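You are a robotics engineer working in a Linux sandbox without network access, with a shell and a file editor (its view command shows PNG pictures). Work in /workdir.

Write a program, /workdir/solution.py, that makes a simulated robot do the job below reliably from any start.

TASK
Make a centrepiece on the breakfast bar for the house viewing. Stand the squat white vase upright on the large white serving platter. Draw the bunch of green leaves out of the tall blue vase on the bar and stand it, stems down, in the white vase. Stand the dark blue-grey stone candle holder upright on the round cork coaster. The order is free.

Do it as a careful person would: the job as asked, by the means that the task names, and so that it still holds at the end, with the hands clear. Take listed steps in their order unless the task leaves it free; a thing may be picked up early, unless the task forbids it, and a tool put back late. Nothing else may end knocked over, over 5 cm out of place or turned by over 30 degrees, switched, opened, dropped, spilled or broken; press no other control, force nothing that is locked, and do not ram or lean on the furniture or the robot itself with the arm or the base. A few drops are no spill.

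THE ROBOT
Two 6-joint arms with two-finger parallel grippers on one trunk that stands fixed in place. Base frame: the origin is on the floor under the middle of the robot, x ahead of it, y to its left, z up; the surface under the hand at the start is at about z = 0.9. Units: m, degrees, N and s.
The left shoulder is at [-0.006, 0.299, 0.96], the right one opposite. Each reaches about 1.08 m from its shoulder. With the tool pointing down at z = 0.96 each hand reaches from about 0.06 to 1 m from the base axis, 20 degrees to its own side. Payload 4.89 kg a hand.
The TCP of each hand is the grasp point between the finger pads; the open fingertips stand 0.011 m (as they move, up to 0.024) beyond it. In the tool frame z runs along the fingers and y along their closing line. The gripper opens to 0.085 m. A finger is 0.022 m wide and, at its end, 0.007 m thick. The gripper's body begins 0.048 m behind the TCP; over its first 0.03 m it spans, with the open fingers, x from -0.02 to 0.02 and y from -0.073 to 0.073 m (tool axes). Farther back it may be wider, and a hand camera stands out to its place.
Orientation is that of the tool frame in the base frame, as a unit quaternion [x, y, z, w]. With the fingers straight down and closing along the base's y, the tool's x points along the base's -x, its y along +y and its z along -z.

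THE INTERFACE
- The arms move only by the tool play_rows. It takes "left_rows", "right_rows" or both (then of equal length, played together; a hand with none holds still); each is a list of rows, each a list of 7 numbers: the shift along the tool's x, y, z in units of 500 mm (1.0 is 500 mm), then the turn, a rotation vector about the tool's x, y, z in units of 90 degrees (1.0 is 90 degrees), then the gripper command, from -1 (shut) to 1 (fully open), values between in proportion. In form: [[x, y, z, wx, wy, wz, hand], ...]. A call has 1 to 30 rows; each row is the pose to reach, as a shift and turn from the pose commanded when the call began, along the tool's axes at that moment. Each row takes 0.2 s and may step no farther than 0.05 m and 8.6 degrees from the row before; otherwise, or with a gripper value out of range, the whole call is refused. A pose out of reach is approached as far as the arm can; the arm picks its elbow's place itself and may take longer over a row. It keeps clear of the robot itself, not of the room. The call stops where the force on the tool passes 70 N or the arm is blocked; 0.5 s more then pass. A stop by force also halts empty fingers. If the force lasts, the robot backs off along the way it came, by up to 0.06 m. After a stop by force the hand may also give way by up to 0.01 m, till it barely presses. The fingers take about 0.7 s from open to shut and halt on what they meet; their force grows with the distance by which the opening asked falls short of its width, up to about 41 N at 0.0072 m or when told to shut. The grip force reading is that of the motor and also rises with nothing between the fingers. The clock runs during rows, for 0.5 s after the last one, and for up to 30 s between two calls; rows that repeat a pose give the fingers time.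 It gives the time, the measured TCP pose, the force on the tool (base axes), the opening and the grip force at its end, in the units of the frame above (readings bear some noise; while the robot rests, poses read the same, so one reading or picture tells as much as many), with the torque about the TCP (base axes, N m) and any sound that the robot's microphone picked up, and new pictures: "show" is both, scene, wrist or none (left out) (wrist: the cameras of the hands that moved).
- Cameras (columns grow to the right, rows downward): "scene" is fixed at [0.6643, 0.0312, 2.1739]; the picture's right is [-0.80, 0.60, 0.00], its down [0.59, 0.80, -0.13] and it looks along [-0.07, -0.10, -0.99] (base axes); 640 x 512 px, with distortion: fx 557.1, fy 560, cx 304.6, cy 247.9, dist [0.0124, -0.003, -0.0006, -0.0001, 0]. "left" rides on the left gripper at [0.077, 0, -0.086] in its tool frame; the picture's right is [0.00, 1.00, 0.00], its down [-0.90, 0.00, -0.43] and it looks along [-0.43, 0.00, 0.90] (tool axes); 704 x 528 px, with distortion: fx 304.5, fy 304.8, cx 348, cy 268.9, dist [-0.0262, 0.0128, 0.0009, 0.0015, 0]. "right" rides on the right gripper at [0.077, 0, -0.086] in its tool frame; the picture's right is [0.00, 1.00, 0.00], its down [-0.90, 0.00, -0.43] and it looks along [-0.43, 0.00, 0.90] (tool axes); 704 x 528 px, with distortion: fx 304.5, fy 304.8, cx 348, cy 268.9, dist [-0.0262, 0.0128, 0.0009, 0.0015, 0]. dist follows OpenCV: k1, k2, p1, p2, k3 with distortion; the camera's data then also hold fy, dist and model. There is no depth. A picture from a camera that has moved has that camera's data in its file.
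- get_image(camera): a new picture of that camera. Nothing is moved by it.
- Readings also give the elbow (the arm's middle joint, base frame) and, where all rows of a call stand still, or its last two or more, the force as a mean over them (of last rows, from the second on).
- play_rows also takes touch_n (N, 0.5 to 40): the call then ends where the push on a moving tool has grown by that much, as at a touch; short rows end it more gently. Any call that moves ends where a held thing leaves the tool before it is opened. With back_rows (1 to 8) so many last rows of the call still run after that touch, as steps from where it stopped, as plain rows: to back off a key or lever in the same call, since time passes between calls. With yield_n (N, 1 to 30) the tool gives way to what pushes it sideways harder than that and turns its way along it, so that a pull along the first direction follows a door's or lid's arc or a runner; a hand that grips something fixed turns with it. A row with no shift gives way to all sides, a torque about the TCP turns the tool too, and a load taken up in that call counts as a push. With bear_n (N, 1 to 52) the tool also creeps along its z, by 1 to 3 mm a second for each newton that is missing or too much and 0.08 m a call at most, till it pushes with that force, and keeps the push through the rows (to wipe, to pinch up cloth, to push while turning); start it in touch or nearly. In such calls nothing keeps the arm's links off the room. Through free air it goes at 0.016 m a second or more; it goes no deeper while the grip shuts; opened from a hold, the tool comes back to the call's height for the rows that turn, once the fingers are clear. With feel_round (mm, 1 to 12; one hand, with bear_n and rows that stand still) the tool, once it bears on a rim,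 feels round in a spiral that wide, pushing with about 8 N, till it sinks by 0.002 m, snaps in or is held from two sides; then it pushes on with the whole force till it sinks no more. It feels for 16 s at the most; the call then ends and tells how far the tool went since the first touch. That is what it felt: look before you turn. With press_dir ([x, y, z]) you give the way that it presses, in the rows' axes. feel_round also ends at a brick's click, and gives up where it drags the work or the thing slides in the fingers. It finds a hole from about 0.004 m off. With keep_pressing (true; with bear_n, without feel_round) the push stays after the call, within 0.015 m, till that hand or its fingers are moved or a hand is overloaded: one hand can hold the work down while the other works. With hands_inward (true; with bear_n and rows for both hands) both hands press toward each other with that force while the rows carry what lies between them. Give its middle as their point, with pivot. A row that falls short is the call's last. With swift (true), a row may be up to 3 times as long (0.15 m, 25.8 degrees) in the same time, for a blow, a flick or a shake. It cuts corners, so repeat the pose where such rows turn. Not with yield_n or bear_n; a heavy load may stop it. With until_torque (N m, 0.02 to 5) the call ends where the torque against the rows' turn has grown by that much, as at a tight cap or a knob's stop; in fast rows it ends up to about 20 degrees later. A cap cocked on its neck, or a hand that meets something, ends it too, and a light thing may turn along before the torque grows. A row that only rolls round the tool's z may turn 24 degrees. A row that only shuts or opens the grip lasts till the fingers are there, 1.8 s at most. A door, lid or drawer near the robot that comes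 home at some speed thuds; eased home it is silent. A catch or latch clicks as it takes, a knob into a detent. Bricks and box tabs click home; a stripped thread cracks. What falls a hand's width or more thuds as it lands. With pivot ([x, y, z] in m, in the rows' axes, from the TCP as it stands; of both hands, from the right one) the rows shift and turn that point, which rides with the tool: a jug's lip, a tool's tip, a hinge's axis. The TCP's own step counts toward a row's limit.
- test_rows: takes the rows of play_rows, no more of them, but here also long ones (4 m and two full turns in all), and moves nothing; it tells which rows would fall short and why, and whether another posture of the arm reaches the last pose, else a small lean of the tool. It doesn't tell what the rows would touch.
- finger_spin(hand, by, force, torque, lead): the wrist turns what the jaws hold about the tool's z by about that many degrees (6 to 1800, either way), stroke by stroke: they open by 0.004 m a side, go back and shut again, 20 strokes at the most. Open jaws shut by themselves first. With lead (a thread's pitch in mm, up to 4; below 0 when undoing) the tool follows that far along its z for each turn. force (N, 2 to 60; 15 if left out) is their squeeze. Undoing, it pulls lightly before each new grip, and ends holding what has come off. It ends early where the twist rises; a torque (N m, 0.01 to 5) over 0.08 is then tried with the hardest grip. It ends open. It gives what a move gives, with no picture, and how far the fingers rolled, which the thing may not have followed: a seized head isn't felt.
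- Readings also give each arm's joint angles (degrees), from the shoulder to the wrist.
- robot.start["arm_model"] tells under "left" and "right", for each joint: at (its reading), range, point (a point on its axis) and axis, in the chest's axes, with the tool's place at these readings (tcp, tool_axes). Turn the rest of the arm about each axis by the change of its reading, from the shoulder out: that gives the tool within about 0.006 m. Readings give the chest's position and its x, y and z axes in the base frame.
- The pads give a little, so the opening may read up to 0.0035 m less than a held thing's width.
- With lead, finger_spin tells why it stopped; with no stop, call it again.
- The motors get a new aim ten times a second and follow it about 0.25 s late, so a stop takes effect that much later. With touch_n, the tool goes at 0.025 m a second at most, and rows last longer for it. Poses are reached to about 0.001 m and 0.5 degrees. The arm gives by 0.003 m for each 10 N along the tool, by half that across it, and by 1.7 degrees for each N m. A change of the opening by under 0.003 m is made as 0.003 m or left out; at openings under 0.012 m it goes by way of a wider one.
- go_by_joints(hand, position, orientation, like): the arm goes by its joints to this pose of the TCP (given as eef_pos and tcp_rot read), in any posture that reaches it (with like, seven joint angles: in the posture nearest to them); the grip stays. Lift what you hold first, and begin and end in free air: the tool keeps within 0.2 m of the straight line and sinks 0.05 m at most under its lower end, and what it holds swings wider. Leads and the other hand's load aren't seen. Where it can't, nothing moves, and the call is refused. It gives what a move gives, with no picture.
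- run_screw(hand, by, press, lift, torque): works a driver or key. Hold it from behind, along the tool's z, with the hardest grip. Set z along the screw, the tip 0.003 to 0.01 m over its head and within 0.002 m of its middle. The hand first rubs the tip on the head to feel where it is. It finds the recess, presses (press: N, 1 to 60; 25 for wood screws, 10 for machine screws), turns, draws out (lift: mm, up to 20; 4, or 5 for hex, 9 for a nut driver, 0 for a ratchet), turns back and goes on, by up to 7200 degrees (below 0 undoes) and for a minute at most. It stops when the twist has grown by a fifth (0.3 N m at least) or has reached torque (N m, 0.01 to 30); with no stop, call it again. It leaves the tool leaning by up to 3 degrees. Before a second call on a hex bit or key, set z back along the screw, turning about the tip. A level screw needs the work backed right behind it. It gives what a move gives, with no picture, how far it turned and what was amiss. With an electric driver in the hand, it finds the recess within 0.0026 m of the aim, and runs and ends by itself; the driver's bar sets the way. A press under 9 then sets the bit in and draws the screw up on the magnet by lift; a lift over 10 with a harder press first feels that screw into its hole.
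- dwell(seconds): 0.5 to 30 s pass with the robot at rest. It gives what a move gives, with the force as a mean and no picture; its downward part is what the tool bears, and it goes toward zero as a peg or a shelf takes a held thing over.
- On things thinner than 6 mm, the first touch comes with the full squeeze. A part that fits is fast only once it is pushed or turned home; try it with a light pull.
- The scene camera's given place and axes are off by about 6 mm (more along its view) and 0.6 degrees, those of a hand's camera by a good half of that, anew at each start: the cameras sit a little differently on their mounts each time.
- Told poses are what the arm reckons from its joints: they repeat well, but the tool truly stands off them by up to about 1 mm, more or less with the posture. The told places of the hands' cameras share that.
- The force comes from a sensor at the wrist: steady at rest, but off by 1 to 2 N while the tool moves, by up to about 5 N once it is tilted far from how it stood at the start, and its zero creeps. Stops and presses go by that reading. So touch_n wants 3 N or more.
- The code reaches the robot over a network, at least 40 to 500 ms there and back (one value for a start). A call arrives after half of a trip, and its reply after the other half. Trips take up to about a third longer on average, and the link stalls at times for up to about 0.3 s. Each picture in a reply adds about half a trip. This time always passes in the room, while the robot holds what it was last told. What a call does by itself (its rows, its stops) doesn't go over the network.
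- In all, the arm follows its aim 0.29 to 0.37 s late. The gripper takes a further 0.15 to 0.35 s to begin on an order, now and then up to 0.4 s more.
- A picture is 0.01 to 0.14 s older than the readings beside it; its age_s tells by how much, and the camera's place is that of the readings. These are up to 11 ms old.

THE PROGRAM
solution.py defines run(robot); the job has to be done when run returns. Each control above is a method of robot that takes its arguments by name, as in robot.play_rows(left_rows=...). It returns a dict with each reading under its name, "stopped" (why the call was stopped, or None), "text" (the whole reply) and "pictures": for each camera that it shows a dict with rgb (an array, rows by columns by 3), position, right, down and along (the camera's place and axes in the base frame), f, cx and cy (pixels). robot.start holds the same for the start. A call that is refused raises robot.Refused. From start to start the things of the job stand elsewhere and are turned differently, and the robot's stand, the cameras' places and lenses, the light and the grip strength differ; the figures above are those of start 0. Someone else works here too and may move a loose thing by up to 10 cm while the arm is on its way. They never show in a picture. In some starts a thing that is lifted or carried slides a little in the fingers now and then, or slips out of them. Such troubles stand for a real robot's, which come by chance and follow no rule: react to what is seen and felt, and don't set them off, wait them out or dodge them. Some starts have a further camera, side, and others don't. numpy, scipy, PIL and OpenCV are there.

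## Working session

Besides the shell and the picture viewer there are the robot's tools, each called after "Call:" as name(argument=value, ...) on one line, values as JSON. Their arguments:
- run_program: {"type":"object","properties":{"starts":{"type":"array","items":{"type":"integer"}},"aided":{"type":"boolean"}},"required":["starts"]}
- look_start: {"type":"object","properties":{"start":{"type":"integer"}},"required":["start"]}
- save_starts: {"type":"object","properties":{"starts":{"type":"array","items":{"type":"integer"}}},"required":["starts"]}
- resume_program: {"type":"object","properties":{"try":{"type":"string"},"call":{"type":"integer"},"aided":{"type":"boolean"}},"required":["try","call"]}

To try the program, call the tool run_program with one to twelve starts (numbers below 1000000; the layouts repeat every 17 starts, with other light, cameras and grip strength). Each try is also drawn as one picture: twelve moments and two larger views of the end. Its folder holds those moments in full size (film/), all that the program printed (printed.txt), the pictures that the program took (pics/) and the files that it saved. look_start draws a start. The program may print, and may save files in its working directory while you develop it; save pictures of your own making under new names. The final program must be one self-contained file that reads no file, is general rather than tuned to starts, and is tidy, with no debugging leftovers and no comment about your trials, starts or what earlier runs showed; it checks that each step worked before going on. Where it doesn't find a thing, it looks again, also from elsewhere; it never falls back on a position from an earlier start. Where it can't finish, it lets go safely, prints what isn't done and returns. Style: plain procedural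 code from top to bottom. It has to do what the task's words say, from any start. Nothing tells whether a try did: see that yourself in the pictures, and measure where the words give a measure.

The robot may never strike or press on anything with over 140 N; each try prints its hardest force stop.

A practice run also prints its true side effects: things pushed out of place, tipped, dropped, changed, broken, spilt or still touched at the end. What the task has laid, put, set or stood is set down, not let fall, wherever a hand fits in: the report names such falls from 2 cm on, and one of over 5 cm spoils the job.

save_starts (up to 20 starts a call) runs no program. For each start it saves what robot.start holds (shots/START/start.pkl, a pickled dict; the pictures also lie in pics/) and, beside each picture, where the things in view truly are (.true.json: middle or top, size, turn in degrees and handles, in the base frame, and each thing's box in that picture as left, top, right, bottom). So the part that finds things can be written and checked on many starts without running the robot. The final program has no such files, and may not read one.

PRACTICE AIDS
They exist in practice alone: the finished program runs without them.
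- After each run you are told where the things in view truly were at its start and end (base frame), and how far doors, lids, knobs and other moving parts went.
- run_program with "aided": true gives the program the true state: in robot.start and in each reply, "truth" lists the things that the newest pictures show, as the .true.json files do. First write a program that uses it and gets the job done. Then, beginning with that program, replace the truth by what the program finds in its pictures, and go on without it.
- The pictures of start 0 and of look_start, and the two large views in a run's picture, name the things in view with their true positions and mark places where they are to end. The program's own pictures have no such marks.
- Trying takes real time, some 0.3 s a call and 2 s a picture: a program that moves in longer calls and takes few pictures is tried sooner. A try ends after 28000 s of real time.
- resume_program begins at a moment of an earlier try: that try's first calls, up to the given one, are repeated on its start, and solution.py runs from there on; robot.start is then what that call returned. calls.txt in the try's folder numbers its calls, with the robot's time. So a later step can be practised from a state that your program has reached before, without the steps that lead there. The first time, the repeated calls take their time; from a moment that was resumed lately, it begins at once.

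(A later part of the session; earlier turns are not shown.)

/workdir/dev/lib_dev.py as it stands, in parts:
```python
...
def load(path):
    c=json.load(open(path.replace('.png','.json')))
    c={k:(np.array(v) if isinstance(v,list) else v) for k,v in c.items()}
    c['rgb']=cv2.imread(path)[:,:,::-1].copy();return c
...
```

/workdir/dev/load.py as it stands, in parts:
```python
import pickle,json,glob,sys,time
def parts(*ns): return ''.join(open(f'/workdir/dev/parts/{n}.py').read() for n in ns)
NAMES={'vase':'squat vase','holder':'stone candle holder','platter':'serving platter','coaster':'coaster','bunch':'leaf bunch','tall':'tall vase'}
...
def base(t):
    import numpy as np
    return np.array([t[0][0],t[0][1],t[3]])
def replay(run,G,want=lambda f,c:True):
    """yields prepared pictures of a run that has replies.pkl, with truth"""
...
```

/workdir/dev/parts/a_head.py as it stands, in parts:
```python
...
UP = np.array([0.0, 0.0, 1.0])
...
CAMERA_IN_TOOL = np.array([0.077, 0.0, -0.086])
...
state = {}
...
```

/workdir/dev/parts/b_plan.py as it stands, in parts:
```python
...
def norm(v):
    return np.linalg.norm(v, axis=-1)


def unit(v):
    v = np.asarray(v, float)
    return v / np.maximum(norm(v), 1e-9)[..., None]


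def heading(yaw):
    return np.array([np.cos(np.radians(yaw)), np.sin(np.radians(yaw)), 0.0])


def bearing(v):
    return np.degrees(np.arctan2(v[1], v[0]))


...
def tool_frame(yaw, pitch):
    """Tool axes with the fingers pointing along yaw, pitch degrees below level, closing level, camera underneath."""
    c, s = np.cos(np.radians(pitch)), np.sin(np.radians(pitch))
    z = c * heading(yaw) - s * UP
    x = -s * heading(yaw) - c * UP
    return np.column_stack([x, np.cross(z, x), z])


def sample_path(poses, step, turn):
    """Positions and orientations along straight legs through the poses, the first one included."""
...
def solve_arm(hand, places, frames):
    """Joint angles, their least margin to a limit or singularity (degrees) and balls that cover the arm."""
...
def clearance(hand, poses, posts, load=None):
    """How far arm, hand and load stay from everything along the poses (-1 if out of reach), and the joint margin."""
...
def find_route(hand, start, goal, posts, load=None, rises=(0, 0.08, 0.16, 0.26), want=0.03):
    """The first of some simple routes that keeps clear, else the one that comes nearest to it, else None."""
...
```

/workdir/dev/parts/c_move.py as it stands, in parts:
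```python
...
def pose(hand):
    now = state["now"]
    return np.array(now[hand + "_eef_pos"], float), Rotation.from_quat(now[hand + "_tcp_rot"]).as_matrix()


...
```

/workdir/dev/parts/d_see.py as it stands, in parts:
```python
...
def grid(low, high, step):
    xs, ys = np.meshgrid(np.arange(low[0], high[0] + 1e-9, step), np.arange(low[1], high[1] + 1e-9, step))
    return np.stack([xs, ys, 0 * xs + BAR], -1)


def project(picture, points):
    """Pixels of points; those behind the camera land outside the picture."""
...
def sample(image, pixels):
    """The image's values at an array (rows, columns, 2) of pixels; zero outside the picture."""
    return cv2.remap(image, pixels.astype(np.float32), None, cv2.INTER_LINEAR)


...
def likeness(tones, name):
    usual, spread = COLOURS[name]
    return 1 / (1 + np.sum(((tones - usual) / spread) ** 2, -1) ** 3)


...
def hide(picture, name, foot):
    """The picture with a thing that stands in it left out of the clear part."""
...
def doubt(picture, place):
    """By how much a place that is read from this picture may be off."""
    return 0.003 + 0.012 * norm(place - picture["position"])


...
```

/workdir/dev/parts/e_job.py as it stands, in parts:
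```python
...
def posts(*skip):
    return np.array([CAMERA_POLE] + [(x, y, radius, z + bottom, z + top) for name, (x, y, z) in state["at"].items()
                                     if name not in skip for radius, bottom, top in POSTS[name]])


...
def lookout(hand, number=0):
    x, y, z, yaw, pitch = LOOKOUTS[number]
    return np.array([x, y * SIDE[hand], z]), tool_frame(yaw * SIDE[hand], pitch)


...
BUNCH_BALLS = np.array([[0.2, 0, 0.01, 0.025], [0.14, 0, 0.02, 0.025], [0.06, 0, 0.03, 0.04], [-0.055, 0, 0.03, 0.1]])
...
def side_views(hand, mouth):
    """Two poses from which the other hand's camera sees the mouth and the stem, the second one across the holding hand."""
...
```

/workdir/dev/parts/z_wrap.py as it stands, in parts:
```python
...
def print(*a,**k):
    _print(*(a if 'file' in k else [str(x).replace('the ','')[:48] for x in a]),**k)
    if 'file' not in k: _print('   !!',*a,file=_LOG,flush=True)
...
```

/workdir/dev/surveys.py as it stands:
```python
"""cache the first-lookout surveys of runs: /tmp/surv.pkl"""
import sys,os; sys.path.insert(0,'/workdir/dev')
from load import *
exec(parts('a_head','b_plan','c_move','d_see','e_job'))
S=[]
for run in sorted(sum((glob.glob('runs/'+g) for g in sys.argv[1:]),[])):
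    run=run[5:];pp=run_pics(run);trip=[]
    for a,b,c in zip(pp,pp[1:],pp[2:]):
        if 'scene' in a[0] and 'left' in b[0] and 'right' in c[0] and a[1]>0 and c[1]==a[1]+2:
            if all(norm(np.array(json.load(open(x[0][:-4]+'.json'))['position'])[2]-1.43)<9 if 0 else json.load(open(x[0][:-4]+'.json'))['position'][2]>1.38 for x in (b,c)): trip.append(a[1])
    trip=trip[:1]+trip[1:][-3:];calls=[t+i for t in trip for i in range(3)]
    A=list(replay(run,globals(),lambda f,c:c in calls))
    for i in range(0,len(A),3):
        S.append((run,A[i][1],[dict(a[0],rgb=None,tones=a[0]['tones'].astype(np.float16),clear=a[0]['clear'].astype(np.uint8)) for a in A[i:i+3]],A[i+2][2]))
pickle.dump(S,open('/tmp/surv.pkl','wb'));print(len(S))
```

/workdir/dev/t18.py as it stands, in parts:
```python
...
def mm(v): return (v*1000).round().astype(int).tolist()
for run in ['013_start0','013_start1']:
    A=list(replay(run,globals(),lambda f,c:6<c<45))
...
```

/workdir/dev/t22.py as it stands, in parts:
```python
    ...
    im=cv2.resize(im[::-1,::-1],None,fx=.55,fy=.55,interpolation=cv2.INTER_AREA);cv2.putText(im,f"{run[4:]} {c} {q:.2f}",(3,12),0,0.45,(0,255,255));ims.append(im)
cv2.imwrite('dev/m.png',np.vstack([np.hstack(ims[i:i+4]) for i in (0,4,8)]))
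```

```bash
cd /workdir
cat dev/parts/e_job.py
```

```text
# ---------------------------------------------------------------- keeping track of the things

# Upright cylinders (radius, bottom, top) that cover each thing.
POSTS = {
    "vase": [(0.059, 0, 0.118), (0.028, 0, 0.176)],
    "holder": [(0.038, 0, 0.124)],
    "platter": [(0.135, 0, 0.024)],
    "coaster": [(0.05, 0, 0.006)],
    "tall vase": [(0.05, 0, 0.226)],
    "bunch": [(0.03, 0.1, 0.22), (0.07, 0.22, 0.245), (0.098, 0.245, 0.372)],
}
CAMERA_POLE = (-0.1, 0, 0.03, 0, 3)
# Lookouts for both hands as (x, y to the hand's own side, z, yaw to that side, pitch).
LOOKOUTS = [(0.42, 0.38, 1.38, -20, 68), (0.38, 0.24, 1.36, 0, 86), (0.42, 0.3, 1.42, -10, 52)]
SURE = 0.3
ON_TARGET = {"holder": 0.016, "vase": 0.04}


def posts(*skip):
    return np.array([CAMERA_POLE] + [(x, y, radius, z + bottom, z + top) for name, (x, y, z) in state["at"].items()
                                     if name not in skip for radius, bottom, top in POSTS[name]])


def look(*cameras, **options):
    return [prepare(state["robot"].get_image(camera=camera)["pictures"][camera], camera, **options) for camera in cameras]


def lookout(hand, number=0):
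    x, y, z, yaw, pitch = LOOKOUTS[number]
    return np.array([x, y * SIDE[hand], z]), tool_frame(yaw * SIDE[hand], pitch)


def locate_near(name, pictures, place, reach):
    return locate(name, pictures, place[:2] - reach, place[:2] + reach)


def off_target(name):
    return norm((state["at"][name] - state["at"][TARGET[name]])[:2])


def find_again(name, pictures, found):
    """Look for a thing all over the bar. One that is partly covered counts when it shows faintly where it was."""
    at = state["at"]
    covers = [thing for thing in ("bunch", "vase", "holder") if thing in found]
    for thing in covers:
        pictures = [hide(picture, thing, at[thing]) for picture in pictures]
    place, quality = locate(name, pictures, *BAR_AREA)
    if quality < SURE and name in at and any(norm((at[thing] - at[name])[:2]) < 0.07 for thing in covers):
        place, quality = locate_near(name, pictures, at[name], 0.025)
        quality *= 4
    if quality > SURE:
        at[name] = place
        found.add(name)


def find_bunch(pictures, found):
    """Find the foliage, and the tall vase by it or where it was."""
    at = state["at"]
    foliage, clearness = find_foliage(pictures[-3:])
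    place, quality = locate_near("tall vase", pictures, at.get("tall vase", foliage), 0.05)
    if quality < SURE:
        place, quality = locate("tall vase", pictures, *BAR_AREA)
    if quality > SURE:
        at["tall vase"] = place
        found.add("tall vase")
    if clearness > 1.3:
        at["bunch"], state["foliage"] = foliage - 0.29 * UP, foliage
        found.add("bunch")


def survey():
    """Find all things anew, from further lookouts as long as one is missing."""
    at, pictures, found = state["at"], state.pop("close look", []), set()
    for number in range(len(LOOKOUTS)):
        for hand in SIDE:
            travel(hand, lookout(hand, number), posts())
        pictures += look("scene", "left", "right")
        if not found >= {"bunch", "tall vase"}:
            find_bunch(pictures, found)
        for name in ("vase", "holder", "platter", "coaster"):
            if name not in found:
                find_again(name, pictures, found)
        if found == set(POSTS):
            break
    else:
        raise Trouble("not found on the bar: " + ", ".join(name for name in POSTS if name not in found))
    state.setdefault("wall seen", at["tall vase"][:2] + [0.077, 0.156])
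    state["wall corner"] = state["wall seen"]
    nearest = min(("tall vase", "vase"), key=lambda name: norm((at["bunch"] - at[name])[:2]))
    standing = norm((at["bunch"] - at[nearest])[:2]) < 0.09 and at["bunch"][2] > BAR - 0.09
    state["bunch in"] = nearest if standing else None
    if standing:
        at["bunch"] = at[nearest] + 0.006 * UP


def check_place(name, pictures, tolerance):
    """Measure a thing's place again. If it has moved, the step has to be planned anew."""
    place, quality = locate_near(name, pictures, state["at"][name], 0.13)
    if quality < SURE / 2:
        raise Trouble(f"the {name} is not to be seen where it was")
    shift = norm((place - state["at"][name])[:2])
    state["at"][name] = place
    if shift > tolerance:
        raise Trouble(f"the {name} has moved by {shift:.3f} m")
    return place


# ---------------------------------------------------------------- standing the vase and the holder on their targets

GRIP_WIDTH = {"vase": (0.045, 0.062), "holder": (0.057, 0.078)}
# Balls (height, radius) that cover a carried thing.
BALLS = {"vase": [(0.055, 0.055), (0.07, 0.059), (0.15, 0.029)], "holder": [(0.035, 0.038), (0.09, 0.036)]}
CARRY_HEIGHT = 0.043
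EMPTY = 0.012


def back(where, distance):
    return where[0] - distance * where[1][:, 2], where[1]


def raised(where, height):
    return where[0] + height * UP, where[1]


def merit(gap, margin):
    return min(gap, 0.04) / 0.01 + min(margin, 30) / 10


def turn_between(yaw, other):
    return abs((yaw - other + 180) % 360 - 180)


def lifting(name, grasp):
    """Just off the bar, then back and up to the height for carrying."""
    place = grasp[0] - 0.05 * unit(grasp[1][:, 2] * [1, 1, 0])
    return [raised(grasp, 0.012), (np.append(place[:2], BAR + CARRY_HEIGHT + GRIP_HEIGHT[name]), grasp[1])]


def load_balls(name, frame):
    return np.array([[*((height - GRIP_HEIGHT[name]) * UP @ frame), radius] for height, radius in BALLS[name]])


def grasps(hand, name, pitch):
    """The clear ways to take the thing, as (merit, yaw, pose)."""
    ways = []
    for yaw in range(-120, 121, 10):
        grasp = state["at"][name] + GRIP_HEIGHT[name] * UP, tool_frame(yaw, pitch)
        gap, margin = clearance(hand, [back(grasp, 0.12), grasp] + lifting(name, grasp), posts(name))
        if gap > 0.004:
            ways.append((merit(gap, margin), yaw, grasp))
    return ways


def hovers(hand, name, pitch):
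    """The clear ways to hold the thing over its target and leave it there, as (merit, yaw, pose)."""
    ways = []
    for yaw in range(-100, 101, 10):
        hover = state["at"][TARGET[name]] + (CARRY_HEIGHT + GRIP_HEIGHT[name]) * UP, tool_frame(yaw, pitch)
        down = raised(hover, MAT_HEIGHT - CARRY_HEIGHT)
        gap, margin = clearance(hand, [hover, down, back(down, 0.12)], posts(name, TARGET[name]))
        if gap > 0.004:
            ways.append((merit(gap, margin), yaw, hover))
    return ways


def carry_route(hand, name, start, hover):
    return find_route(hand, start, hover, posts(name, *TARGET.values()), load_balls(name, hover[1]), rises=(0,))


def plan_carry(name):
    """The best way to bring the thing to its target, as (merit of the tighter end, hand, pitch, grasp, hover), or None."""
    options = []
    for hand in SIDE:
        for pitch in (30, 37, 45, 55):
            ends = hovers(hand, name, pitch)
            for merit0, yaw0, grasp in grasps(hand, name, pitch):
                for merit1, yaw1, hover in ends:
                    least = min(merit0, merit1)
                    total = least + 0.3 * (merit0 + merit1) - turn_between(yaw0, yaw1) / 100 - abs(pitch - 45) / 30
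                    options.append((total, least, hand, pitch, grasp, hover))
    options.sort(key=lambda option: -option[0])
    for _, least, hand, pitch, grasp, hover in options[:40:4]:
        if carry_route(hand, name, lifting(name, grasp)[-1], hover):
            return least, hand, pitch, grasp, hover
    return None


def pick_up(hand, name, grasp):
    travel(hand, back(grasp, 0.12), posts())
    state["near"] = hand
    for tolerance, distance in ((0.02, 0.06), (0.007, 0)):
        grasp = check_place(name, look(hand), tolerance) + GRIP_HEIGHT[name] * UP, grasp[1]
        move(hand, [back(grasp, distance)], step=0.02)
    state["unloaded"] = state["now"][hand + "_ft_force"][2]
    shut(hand)
    if not GRIP_WIDTH[name][0] < opening(hand) < GRIP_WIDTH[name][1]:
        raise Trouble(f"the fingers did not close on the {name} as they should")
    state["held"], state["foot"] = (hand, name), -GRIP_HEIGHT[name] * UP @ grasp[1]
    state["load"][hand] = load_balls(name, grasp[1])
    move(hand, lifting(name, grasp), step=0.015)
    check_hold(hand, name)


def held_foot(hand):
    place, frame = pose(hand)
    return place + frame @ state["foot"]


def check_hold(hand, name):
    """The thing has to hang in the fingers with its full weight. Notes where it hangs, and returns the picture."""
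    picture, = look(hand)
    foot, quality = fit(picture, name, held_foot(hand), 0.007, freedom=3)
    if quality > SURE / 2:
        state["foot"] = (foot - pose(hand)[0]) @ pose(hand)[1]
    if state["now"][hand + "_ft_force"][2] > state["unloaded"] - 2.5 or opening(hand) < GRIP_WIDTH[name][0]:
        raise Trouble(f"the {name} has slipped")
    return picture


def bring(hand, name, hover):
    """Carry the thing low over the bar in short legs, making up for how far it has slid. Returns the last picture."""
    start = np.append(pose(hand)[0][:2], hover[0][2]), pose(hand)[1]
    route = carry_route(hand, name, start, hover)
    if route is None:
        raise Trouble(f"no clear route for the {name}")
    for leg in list(zip(*sample_path(route, 0.12, 30)))[1:]:
        slid = pose(hand)[0][2] - held_foot(hand)[2] - GRIP_HEIGHT[name]
        move(hand, [raised(leg, max(0, slid - 0.005))], step=0.025, turn=5)
        picture = check_hold(hand, name)
    return picture


def set_down(hand, name):
    """Lower the thing till it stands, and let go."""
    place, frame = pose(hand)
    if not play(hand, [(np.append(place[:2], BAR + GRIP_HEIGHT[name] - 0.012), frame)], step=0.01, touch_n=3):
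        print(f"no touch was felt under the {name}")
    state["at"][name] = np.append(held_foot(hand)[:2], BAR)
    let_go(hand)


def let_go(hand):
    set_grip(hand, 1, 1)
    state["held"], state["load"][hand] = None, None


def withdraw():
    """Draw the open hand back from what it stands at."""
    hand, state["near"] = state["near"], None
    if hand:
        move(hand, [back(pose(hand), 0.12)], step=0.025)
        state["close look"] = look(hand)


def carry(name, hand, pitch, grasp, hover):
    at, target = state["at"], TARGET[name]
    pick_up(hand, name, grasp)
    for _ in range(4):
        pictures = [bring(hand, name, hover)] + look("scene", OTHER[hand])
        foot = held_foot(hand)
        place, quality = locate_near(target, [hide(picture, name, foot) for picture in pictures], at[target], 0.13)
        if quality > (SURE if norm(place - at[target]) > 0.02 else SURE / 4):
            at[target] = place
        if norm((at[target] - hover[0])[:2]) < 0.025:
            move(hand, [(pose(hand)[0] + (at[target] - foot) * [1, 1, 0], hover[1])], step=0.015)
            break
        ends = hovers(hand, name, pitch)
        if not ends:
            raise Trouble(f"the {target} has moved out of reach")
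        hover = max(ends, key=lambda end: end[0] - turn_between(end[1], bearing(hover[1][:, 2])) / 100)[2]
    set_down(hand, name)
    withdraw()


# ---------------------------------------------------------------- moving the bunch

BUNCH_GRIP = 0.24
BUNCH_YAWS = (4, 0, 7, 38)
# Where the foot of the bunch hangs, and balls that cover the bunch, in the tool frame.
BUNCH_FOOT = np.array([0.228, 0.0, 0.005])
BUNCH_BALLS = np.array([[0.2, 0, 0.01, 0.025], [0.14, 0, 0.02, 0.025], [0.06, 0, 0.03, 0.04], [-0.055, 0, 0.03, 0.1]])
VASE_HEIGHT = SHAPES["vase"][-1][1]


def draw_bunch(hand, yaw):
    """Pinch the bunch just over the rim of the tall vase and lift it out."""
    frame = tool_frame(yaw, 0)
    grasp = state["at"]["tall vase"] + BUNCH_GRIP * UP, frame
    travel(hand, back(grasp, 0.19), posts())
    grasp = check_place("tall vase", look("scene", "left", "right"), 0.02) + BUNCH_GRIP * UP, frame
    if clearance(hand, [back(grasp, 0.19), back(grasp, 0.015)], posts("bunch", "tall vase"))[0] < 0:
        raise Trouble("the way to the bunch is not clear")
    state["near"] = hand
    move(hand, [back(grasp, 0.09)], step=0.025)
    play(hand, [back(grasp, 0.01)], step=0.015, touch_n=3)
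    shut(hand)
    if not 0.052 < opening(hand) < 0.08:
        raise Trouble("the fingers did not close round the whole bunch")
    grasp, width = pose(hand), opening(hand)
    for height, away in ((0.05, 0), (0.17, 0.005)):
        if play(hand, [raised(back(grasp, away), height)], step=0.02) or opening(hand) < width - 0.012:
            if opening(hand) > EMPTY:
                play(hand, [grasp], step=0.01, touch_n=3)
            raise Trouble("the bunch has slipped in the tall vase")
    state.update(held=(hand, "bunch"), near=None, foot=BUNCH_FOOT, axis=UP @ frame)
    state["load"][hand] = BUNCH_BALLS
    del state["at"]["bunch"]
    move_with_bunch(hand, [raised(back(grasp, 0.02), 0.28)], step=0.02)


def move_with_bunch(hand, poses, **options):
    """Move through the poses; go on after the bunch has swung in the fingers, but not after it has left them."""
    for where in poses:
        stopped = play(hand, [where], **options)
        if opening(hand) < EMPTY:
            raise Trouble("the bunch has slipped out of the fingers")
        if stopped and "left the tool" not in stopped:
            raise Trouble(f"the bunch was stopped: {stopped}")
        if stopped:
            move(hand, [where], **options)


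def side_views(hand, mouth):
    """Two poses from which the other hand's camera sees the mouth and the stem, the second one across the holding hand."""
    views = []
    for yaw in range(-170, 40, 10):
        frame = tool_frame(yaw, 35)
        view = mouth + 0.12 * UP - 0.28 * heading(yaw) - frame @ CAMERA_IN_TOOL, frame
        gap, margin = clearance(OTHER[hand], [view], posts())
        if gap > 0.015:
            views.append((merit(gap, margin), yaw, view))
    across = bearing(pose(hand)[1][:, 2]) - 90
    pairs = [(min(a[0], b[0]) - abs(turn_between(a[1], b[1]) - 70) / 30 - turn_between(b[1], across) / 30, a[2], b[2])
             for a in views for b in views if 40 <= turn_between(a[1], b[1]) <= 110]
    if not pairs:
        raise Trouble("no room to look at the stem from two sides")
    return max(pairs, key=lambda pair: pair[0])[1:]


def crossing(eyes, points):
    """The point nearest to the lines of sight from the eyes through the points."""
    across = [np.eye(3) - np.outer(way, way) for way in unit(np.array(points) - eyes)]
    return np.linalg.solve(sum(across), sum(a @ eye for a, eye in zip(across, eyes)))


def measure_stem(hand):
    """Note the foot and axis of the held stem, seen from two sides, and return the middle of the white vase's mouth."""
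    eyes, feet, planes, mouths = [], [], [], []
    for view in side_views(hand, state["at"]["vase"] + VASE_HEIGHT * UP):
        travel(OTHER[hand], view, posts())
        picture, = look(OTHER[hand], arms_in_front=False)
        vase = check_place("vase", [picture], 0.03)
        foot, axis, quality = sight_stem(picture, held_foot(hand) + 0.0575 * UP)
        if quality < SURE:
            raise Trouble("the stem is not to be seen where it should be")
        eyes.append(picture["position"])
        feet.append(foot)
        planes.append(np.cross(foot - picture["position"], axis))
        mouths.append(vase + VASE_HEIGHT * UP)
    place, frame = pose(hand)
    axis = unit(np.cross(*planes))
    state.update(foot=(crossing(eyes, feet) - place) @ frame, axis=axis * np.sign(axis[2]) @ frame)
    return crossing(eyes, mouths)


def aim_stem(hand, name, mouth):
    """Poses with the stem as upright as the arm allows: its foot just over a vase's mouth, and on its floor."""
    place, frame = pose(hand)
    twist = np.cross(frame @ state["axis"], UP)
    for share in (1, 0.85, 0.7, 0.5, 0.3, 0):
        turned = Rotation.from_rotvec(share * unit(twist) * np.arcsin(norm(twist))).as_matrix() @ frame
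        over, down = ((mouth + turned @ (height * state["axis"] - state["foot"]), turned)
                      for height in (0.025, -SHAPES[name][-1][1]))
        if clearance(hand, [(place, frame), over, down, back(down, 0.12)], posts(name))[0] > 0.003:
            return over, down
    raise Trouble(f"the arm can't lower the bunch into the {name}")


def hover_with_bunch(hand, name):
    """Bring the bunch over a vase, from the side that leaves the arm the most room."""
    height, options = SHAPES[name][-1][1], []
    for yaw in range(-40, 121, 10):
        frame = tool_frame(yaw, 0)
        hover = state["at"][name] + (height + 0.05) * UP - frame @ state["foot"], frame
        down = raised(hover, -height - 0.04)[0], tool_frame(yaw, -12)
        gap, margin = clearance(hand, [hover, down, back(down, 0.12)], posts(name))
        if gap > 0.004:
            options.append((merit(gap, margin) - abs(yaw - 20) / 100, hover))
    for _, hover in sorted(options, key=lambda option: -option[0])[:4]:
        route = find_route(hand, pose(hand), raised(hover, 0.03), posts(), BUNCH_BALLS)
        if route:
            move_with_bunch(hand, route[1:] + [hover], step=0.025, turn=5)
            return
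    raise Trouble("no clear route for the bunch")


def leave_bunch(hand, name):
    let_go(hand)
    state["at"]["bunch"], state["near"] = state["at"][name] + 0.006 * UP, hand
    withdraw()


def stand_bunch(hand):
    """Line the stem up with the white vase's mouth till a new look agrees, then lower it in."""
    hover_with_bunch(hand, "vase")
    for _ in range(6):
        mouth = measure_stem(hand)
        lined_up = norm((held_foot(hand) - mouth)[:2]) < 0.012
        over, down = aim_stem(hand, "vase", mouth)
        lined_up = lined_up and norm(over[0] - pose(hand)[0]) < 0.025
        move_with_bunch(hand, [over], step=0.015, turn=3)
        if lined_up:
            play(hand, [down], step=0.01, touch_n=3)
            if norm(pose(hand)[0] - down[0]) < 0.05 or opening(hand) < EMPTY:
                leave_bunch(hand, "vase")
                return
            move_with_bunch(hand, [over], step=0.015)
    raise Trouble("the stem does not go into the white vase")


def return_bunch(hand):
    """Stand the bunch in the wide mouth of the tall vase again."""
    travel(OTHER[hand], lookout(OTHER[hand]), posts())
    hover_with_bunch(hand, "tall vase")
    over, down = aim_stem(hand, "tall vase", state["at"]["tall vase"] + SHAPES["tall vase"][-1][1] * UP)
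    move_with_bunch(hand, [over], step=0.015, turn=3)
    play(hand, [down], step=0.01, touch_n=3)
    leave_bunch(hand, "tall vase")


# ---------------------------------------------------------------- the job

def left_to_do():
    """The steps that are still open. What was seen close up to stand well may be measured more roughly later on."""
    steps = [name for name in TARGET if off_target(name) > ON_TARGET[name] + 0.012 * (name in state["placed"])]
    state["placed"] = set(TARGET) - set(steps)
    return steps + ["bunch"] * (state["bunch in"] != "vase")


def next_step(steps):
    plans = {name: plan_carry(name) for name in steps if name in TARGET}
    plans = {name: plan for name, plan in plans.items() if plan}
    if plans:
        name = "holder" if "holder" in plans and (plans["holder"][0] > 4 or "vase" not in plans) else "vase"
        carry(name, *plans[name][1:])
    elif "vase" not in steps and state["bunch in"] == "tall vase":
        state["bunch tries"] += 1
        draw_bunch("right", BUNCH_YAWS[(state["bunch tries"] - 1) % len(BUNCH_YAWS)])
        stand_bunch("right")
    else:
        raise Trouble("no way found to go on")


def make_safe():
    """Put down what is held and draw the hand back."""
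    if state["held"]:
        hand, name = state["held"]
        if opening(hand) < EMPTY:
            withdraw()
            let_go(hand)
        elif name == "bunch":
            return_bunch(hand)
        else:
            set_down(hand, name)
    elif state["near"]:
        let_go(state["near"])
    withdraw()


def run(robot):
    start = robot.start
    state.update({"robot": robot, "now": start, "at": {}, "bar tone": {}, "wall corner": np.array([9.0, -9.0]),
                  "shoulder": {hand: np.add(start["chest position"], start["arm_model"][hand]["point"][0]) for hand in SIDE},
                  "grip": dict.fromkeys(SIDE, 1), "load": dict.fromkeys(SIDE), "held": None, "near": None, "bunch tries": 0, "placed": set()})
    for camera in ("scene", "left", "right"):
        prepare(start["pictures"][camera], camera)
    for _ in range(8):
        try:
            survey()
            steps = left_to_do()
            if not steps:
                print("done")
                return
            next_step(steps)
        except Trouble as trouble:
            print(trouble)
            make_safe()
    print("not done")
```

```bash
cd /workdir; cat > dev/t24.py <<'E'
import sys,os; sys.path.insert(0,'/workdir/dev')
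from load import *
exec(parts('a_head','b_plan','c_move','d_see','e_job'))
A=list(replay('016_start9',globals(),lambda f,c:c==83));T=A[0][2]
R=pickle.load(open('runs/016_start9/replies.pkl','rb'));state['now']=R[84]
at=state['at']={k:base(v) for k,v in T.items()};at['tall vase']=at.pop('tall');del at['bunch'];state['wall corner']=at['tall vase'][:2]+[0.077,0.156];state['load']['right']=BUNCH_BALLS
print(bearing(pose('right')[1][:,2]),bearing(pose('left')[1][:,2]),clearance('left',[pose('left')],posts()))
mouth=at['vase']+0.176*UP
for yaw in range(-170,40,10):
    frame=tool_frame(yaw,35);v=mouth+0.12*UP-0.28*heading(yaw)-frame@CAMERA_IN_TOOL,frame
    print(yaw,np.round(clearance('left',[v],posts()),3),end='; ')
for v in side_views('right',mouth):
    print('\n',bearing(v[1][:,2]),clearance('left',[pose('left'),v],posts()),find_route('left',pose('left'),v,posts()) is not None,find_route('left',lookout('left'),v,posts()) is not None)
    pl,fr=sample_path([pose('left'),v],0.05,15);q,m,_,_=solve_arm('left',pl,fr);print(q.round(),m.round())
E
python3 dev/t24.py
```

```text
30.348109216718925 -80.00852408389188 (np.float64(0.09069699125415003), np.float64(9.606509985483832))
-170 [-1. -1.]; -160 [0.015 5.517]; -150 [0.031 8.938]; -140 [ 0.06  12.524]; -130 [ 0.092 16.309]; -120 [ 0.101 20.322]; -110 [ 0.1   24.576]; -100 [ 0.098 20.773]; -90 [ 0.096 15.172]; -80 [0.094 9.067]; -70 [0.066 1.909]; -60 [-1. -1.]; -50 [-1. -1.]; -40 [-1. -1.]; -30 [-1. -1.]; -20 [-1. -1.]; -10 [ 0.027 19.324]; 0 [-5.000e-03  2.567e+01]; 10 [-0.034 21.803]; 20 [-0.067 20.013]; 30 [-0.11  20.873]; 
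 -10.0 (-1.0, -1.0) False True
[[ -38.  -28.  107.   45.   44. -133.]
 [ -43.  -42.  114.   48.   39. -121.]
 [ -48.  -58.  118.   46.   36. -108.]
 [ -46.  -72.  123.   59.   35.  -80.]
 [  19.  -56.  135.  134.   86.   -3.]
 [  54.  -41.  131.  136.  125.   29.]] [ 10.   5. -12. -23.  -9.  19.]

 -80.0 (np.float64(0.09069699125415003), np.float64(9.067222413782488)) True True
[[ -38.  -28.  107.   45.   44. -133.]
 [ -39.  -28.  107.   45.   44. -134.]] [10.  9.]
```

```bash
cd /workdir; cat > dev/t25.py <<'E'
import sys,os; sys.path.insert(0,'/workdir/dev')
from load import *
exec(parts('a_head','b_plan','c_move','d_see','e_job'))
S=pickle.load(open('/tmp/surv.pkl','rb'));seen=set();S=[s for s in S if not(s[0] in seen or seen.add(s[0]))]
def line_score(picture,corners,way,lengths,mode):
    pts=corners.reshape(-1,1,3)+lengths[:,None]*way
    px=project(picture,pts);mid=len(px)//2
    along=unit(project(picture,pts+0.001*np.array(way))-px);out=along[...,::-1]*[-1,1]
    w=max(3,0.008*picture['f']/norm(pts[mid].mean(0)-picture['position']))
    white=picture['tones'][...,0]-1.5*picture['tones'][...,1]
    c,a,b,f,g=(sample(white,px+s) for s in (0,w*out,-w*out,w*along,-w*along))
    ridge=np.maximum(np.minimum(np.minimum(f,g),c)-np.maximum(a,b),0)
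    ta,tb,tf,tg=(sample(picture['tones'],px+s) for s in (0.7*w*out,-0.7*w*out,0.7*w*along,-0.7*w*along))
    edge=np.maximum(norm(ta-tb)-norm(tf-tg),0)
    like=np.maximum(likeness(sample(picture['tones'],px+w*out),'wall'),likeness(sample(picture['tones'],px-w*out),'wall'))
    cl=sample(picture['clear'],px)
    v={'r':ridge/(ridge+0.1),'e':edge/(edge+0.15),'b':np.maximum(ridge/(ridge+0.1),edge/(edge+0.15)),'s':ridge/(ridge+0.1)+0.5*edge/(edge+0.15)}[mode]
    return (v*like*cl).mean(1).reshape(corners.shape[:2])
for mode in sys.argv[1:]:
  O=[]
  for run,c,P,T in S:
    P=[dict(p,tones=p['tones'].astype(np.float32),clear=p['clear'].astype(np.float32)) for p in P]
    tall=base(T['bunch'])+[0.008,-0.011,-0.006];W=tall+[0.077,0.156,0]
    P=[hide(hide(p,'bunch',tall),'tall vase',tall) for p in P]
    step=0.004;C=grid(tall[:2]+[0.0,-0.1],tall[:2]+[0.3,0.35],step);tot=0
    for p in P:
        sc=line_score(p,C,UP,np.arange(0.01,0.3,0.01),mode[0])+line_score(p,C,np.array([1.,0,0]),np.arange(0.01,0.2,0.01),mode[1])+line_score(p,C,np.array([0,-1.,0]),np.arange(0.01,0.2,0.01),mode[1])
        k=int(round(doubt(p,W)/step));tot=tot+cv2.dilate(sc.astype(np.float32),np.ones((2*k+1,)*2,np.uint8))
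    tot=cv2.GaussianBlur(tot,(0,0),2)
    b=C.reshape(-1,3)[tot.argmax()];far=norm(C-W)>0.045
    O.append(f"{((b-W)*1000).round().astype(int)[:2].tolist()}{tot[~far].max():.1f}/{tot[far].max():.1f}")
  print(mode,' '.join(O),flush=True)
E
(python3 dev/t25.py rr rb > dev/o.txt 2>&1 & python3 dev/t25.py bb ss > dev/o2.txt 2>&1; wait); cat dev/o.txt dev/o2.txt
```

```text
rr [11, -4]1.5/1.3 [11, -16]1.1/0.9 [11, -16]1.1/0.9 [15, -16]1.1/1.1 [211, -64]0.9/1.9 [223, -44]0.9/1.4 [215, 60]0.8/0.9 [223, -168]1.2/1.2 [223, -60]1.1/1.6 [223, -56]1.2/2.0 [223, -60]1.1/1.5 [223, -52]1.0/1.5 [207, -48]0.9/1.4 [179, -20]1.4/1.5
rb [15, -4]2.6/1.9 [11, -12]2.2/1.8 [11, -12]2.3/1.8 [159, -16]2.2/2.4 [175, -24]2.2/2.6 [11, -12]2.0/1.8 [3, -12]1.8/1.4 [11, -8]2.2/1.7 [167, -16]2.2/2.5 [179, -20]2.3/2.7 [167, -16]2.0/2.2 [163, -12]1.9/2.0 [179, -12]2.0/2.1 [27, -12]2.6/2.4
bb [15, -8]3.0/2.5 [11, -12]2.6/2.3 [11, -12]2.6/2.3 [155, -16]2.5/3.0 [23, -24]3.0/2.8 [23, -12]2.4/2.1 [15, -8]2.2/1.7 [7, -12]2.6/2.1 [163, -16]2.5/2.5 [183, -20]2.5/2.7 [15, -12]2.4/2.3 [19, -12]2.2/2.1 [183, -12]2.3/2.5 [31, -12]2.9/2.8
ss [11, -4]2.8/2.0 [11, -12]1.9/1.5 [11, -12]2.0/1.5 [15, -16]2.1/2.0 [211, -64]1.9/2.4 [19, -12]1.9/1.7 [7, -12]1.7/1.4 [11, -8]2.1/1.5 [167, -16]2.1/2.2 [183, -24]2.1/2.5 [223, -60]2.0/2.1 [223, -52]1.8/1.9 [187, -16]1.8/1.9 [27, -12]2.6/2.3
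```

```bash
cd /workdir; python3 - <<'E'
s=open('dev/t25.py').read()
s=s.replace("        k=int(","        sc=sc-float(mode[2])*(line_score(p,C,np.array([-1.,0,0]),np.arange(0.02,0.14,0.01),mode[1])+line_score(p,C,np.array([0,1.,0]),np.arange(0.02,0.14,0.01),mode[1]))\n        k=int(")
s=s.replace("cv2.dilate(sc.astype(np.float32),np.ones((2*k+1,)*2,np.uint8))","cv2.dilate(sc.astype(np.float32),cv2.getStructuringElement(cv2.MORPH_ELLIPSE,(2*k+1,)*2))")
open('dev/t25.py','w').write(s)
E
(python3 dev/t25.py rb1 re1 > dev/o.txt 2>&1 & python3 dev/t25.py bb1 se1 > dev/o2.txt 2>&1; wait); cat dev/o.txt dev/o2.txt
cat > dev/t26.py <<'E'
import sys,os; sys.path.insert(0,'/workdir/dev')
from load import *
exec(parts('a_head','b_plan','c_move','d_see','e_job'))
ims=[]
for run,cs in (('016_start12',(3,4,5)),('016_start8',(3,4,5)),('013_start0',(7,)),('014_start0',(114,))):
  for p,c,T,W in replay(run,globals(),lambda f,c:c in cs):
    im=p['rgb'][:,:,::-1].copy();tall=base(T['bunch'])+[0.008,-0.011,-0.006] if c<9 else np.array([0.758,-0.381,0.9]);C=tall+[0.077,0.156,0]
    for way in (UP,np.array([1,0,0]),np.array([0,-1,0])):
        for u in project(p,C+np.arange(0,0.2,0.02)[:,None]*way): cv2.circle(im,tuple(u.round().astype(int).tolist()),1,(0,0,255),-1)
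    u=np.clip(project(p,C+0.05*UP).astype(int),100,[im.shape[1]-100,im.shape[0]-100]);ims.append(cv2.resize(im[u[1]-100:u[1]+100,u[0]-100:u[0]+100],None,fx=2,fy=2))
cv2.imwrite('dev/m.png',np.vstack([np.hstack(ims[:4]),np.hstack(ims[4:8])]))
E
python3 dev/t26.py
```

```text
rb1 [11, -4]2.2/1.5 [11, -12]2.0/1.3 [11, -12]2.0/1.3 [15, -20]2.1/1.9 [23, -24]1.7/1.6 [11, -16]1.8/1.3 [3, -12]1.7/1.0 [7, -12]1.9/1.5 [23, -16]2.1/1.9 [27, -8]2.1/1.8 [7, -12]1.8/1.4 [15, -4]1.7/1.4 [19, -8]1.9/1.6 [27, -12]2.4/2.1
re1 [15, -4]2.1/1.5 [11, -12]2.0/1.3 [11, -12]2.1/1.3 [15, -20]2.1/1.9 [23, -24]1.7/1.6 [11, -16]1.9/1.3 [3, -12]1.7/1.0 [7, -12]1.9/1.5 [23, -16]2.1/1.9 [27, -8]2.1/1.8 [7, -12]1.8/1.4 [19, -4]1.7/1.5 [15, -8]1.9/1.6 [27, -12]2.4/2.1
bb1 [15, -8]2.6/2.0 [11, -12]2.3/1.8 [11, -12]2.4/1.8 [11, -16]2.4/2.0 [19, -24]2.5/2.3 [19, -12]2.2/1.9 [15, -8]2.1/1.4 [3, -12]2.3/1.8 [19, -12]2.3/2.1 [31, -8]2.3/2.2 [11, -16]2.2/1.7 [19, -12]2.1/1.9 [19, -4]2.2/2.0 [31, -12]2.7/2.6
se1 [15, -4]2.7/2.0 [11, -12]2.3/1.5 [11, -12]2.3/1.6 [11, -16]2.4/2.1 [23, -24]2.1/1.9 [15, -12]2.3/1.7 [7, -8]2.1/1.2 [7, -12]2.3/1.6 [19, -12]2.3/2.1 [27, -12]2.3/2.1 [7, -16]2.1/1.8 [19, -8]2.0/1.7 [15, -8]2.2/1.8 [31, -12]2.8/2.5
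```

View /workdir/dev/m.png

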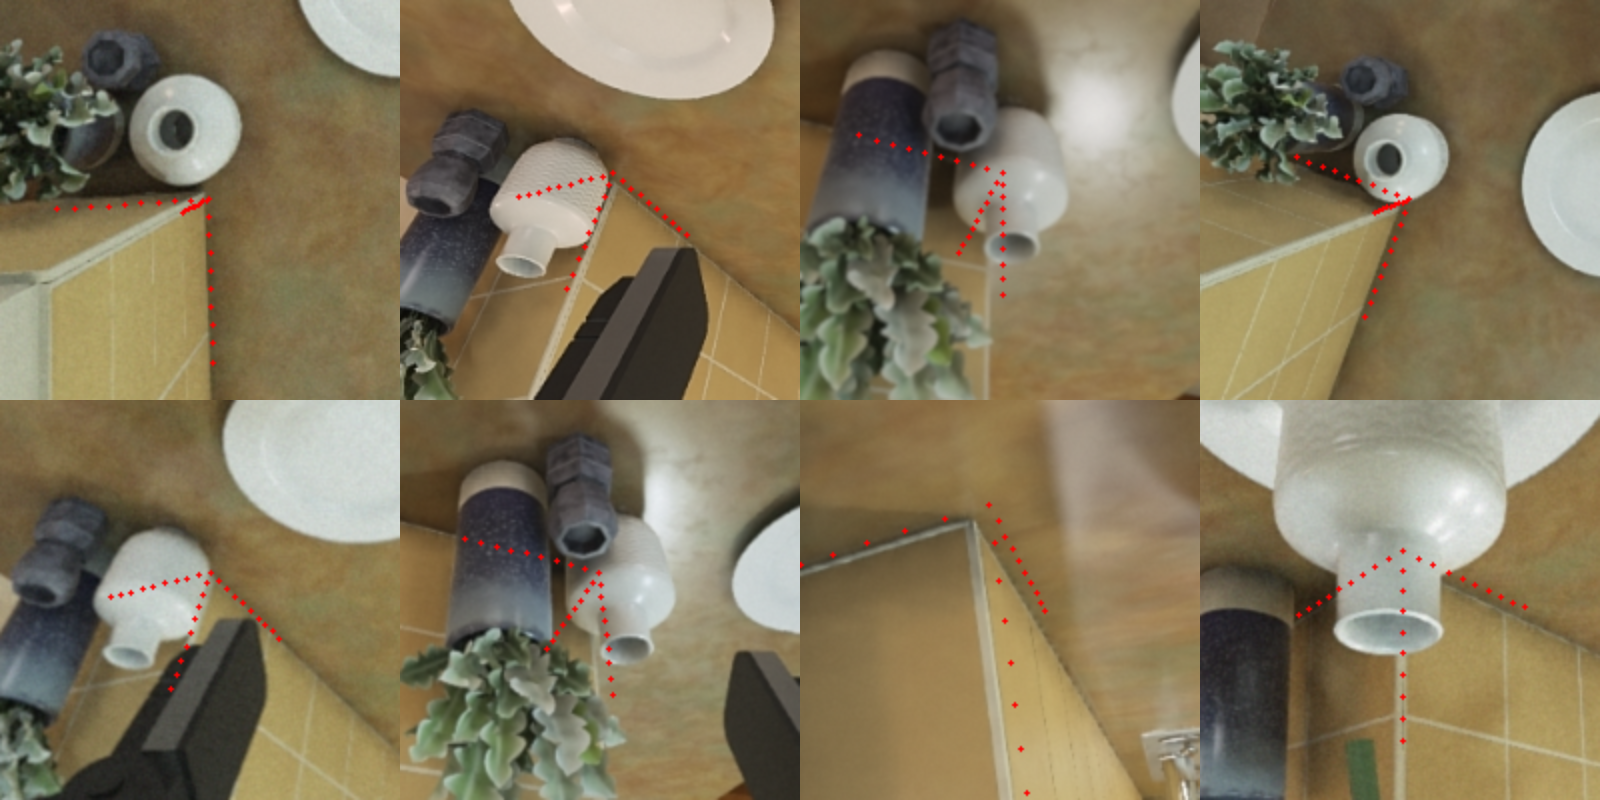

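```bash
cd /workdir; cat > dev/t27.py <<'E'
import sys,os; sys.path.insert(0,'/workdir/dev')
from load import *
exec(parts('a_head','b_plan','c_move','d_see','e_job'))
S=pickle.load(open('/tmp/surv.pkl','rb'));seen=set();S=[s for s in S if not(s[0] in seen or seen.add(s[0]))]
def seam(picture, corners, way, length):
    points = corners.reshape(-1, 1, 3) + np.arange(0.015, length, 0.01)[:, None] * way
    pixels = project(picture, points)
    along = W_ * unit(project(picture, points + 0.001 * way) - pixels)
    across = along[..., ::-1] * [-1, 1]
    here, ahead, one, other = (sample(picture["tones"], pixels + step) for step in (0, along, across, -across))
    if M_==0: contrast = np.maximum(norm(one - here) + norm(other - here) - 2 * norm(ahead - here), 0)
    if M_==1: contrast = np.maximum(np.sqrt(norm(one - here) * norm(other - here)) - norm(ahead - here), 0)*2
    tiled = np.maximum(likeness(one, "wall"), likeness(other, "wall")) if L_ else 1
    return (contrast / (contrast + 0.25) * tiled * sample(picture["clear"], pixels)).mean(1).reshape(corners.shape[:2])
for arg in sys.argv[1:]:
  W_,M_,L_,G_=eval(arg);O=[];M=[]
  for run,c,P,T in S:
    P=[dict(p,tones=p['tones'].astype(np.float32),clear=p['clear'].astype(np.float32)) for p in P]
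    tall=base(T['bunch'])+[0.008,-0.011,-0.006];W=tall+[0.077,0.156,0]
    P=[hide(hide(hide(hide(p,'bunch',tall),'tall vase',tall),'vase',base(T['vase'])),'holder',base(T['holder'])) for p in P]
    step=0.004;C=grid(tall[:2]+[0.0,-0.0],tall[:2]+[0.3,0.35],step);tot=0
    for p in P:
        sc=seam(p,C,UP,0.3)+sum(seam(p,C,w,0.2)-seam(p,C,-w,0.14) for w in (heading(0),heading(-90)))
        tot=tot+cv2.GaussianBlur(sc,(0,0),G_*doubt(p,W)/step)
    b=C.reshape(-1,3)[tot.argmax()];far=norm(C-W)>0.045
    O.append(((b-W)*1000).round().astype(int)[:2].tolist());M.append(tot[~far].max()/tot[far].max())
  print(arg,str(O).replace(' ',''),np.round(sorted(M)[:3],2),flush=True)
E
(python3 dev/t27.py 3,0,1,.5 3,1,1,.5 3,1,0,.5 > dev/o.txt 2>&1 & python3 dev/t27.py 3,0,0,.5 4,1,1,.5 3,1,1,.3 > dev/o2.txt 2>&1; wait); cat dev/o.txt dev/o2.txt
```

```text
3,0,1,.5 [[15,-12],[11,-16],[11,-16],[15,-16],[19,-24],[15,-12],[7,-8],[11,-16],[23,-20],[23,-12],[11,-16],[23,-12],[23,-8],[31,-12]] [1.08 1.11 1.16]
3,1,1,.5 [[15,-12],[11,-16],[11,-16],[19,-20],[19,-20],[15,-12],[7,-8],[11,-12],[23,-20],[23,-12],[11,-16],[23,-12],[23,-8],[31,-12]] [1.05 1.12 1.16]
3,1,0,.5 [[11,-8],[11,-16],[11,-12],[19,-20],[11,-24],[11,-12],[7,-12],[3,-12],[11,-12],[15,-8],[7,-12],[15,-12],[19,-8],[27,-12]] [1.13 1.29 1.32]
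3,0,0,.5 [[11,-12],[11,-16],[11,-16],[15,-16],[11,-24],[11,-12],[7,-12],[3,-12],[11,-12],[15,-8],[7,-12],[11,-12],[19,-8],[23,-12]] [1.16 1.27 1.3 ]
4,1,1,.5 [[15,-12],[15,-12],[15,-12],[19,-16],[19,-20],[15,-12],[7,-8],[11,-12],[23,-20],[23,-8],[11,-12],[23,-12],[23,-8],[31,-12]] [1.05 1.09 1.18]
3,1,1,.3 [[15,-16],[7,-16],[7,-16],[15,-20],[19,-24],[15,-12],[7,-8],[7,-12],[19,-20],[19,-12],[11,-16],[19,-12],[23,-8],[27,-12]] [1.07 1.18 1.19]
```

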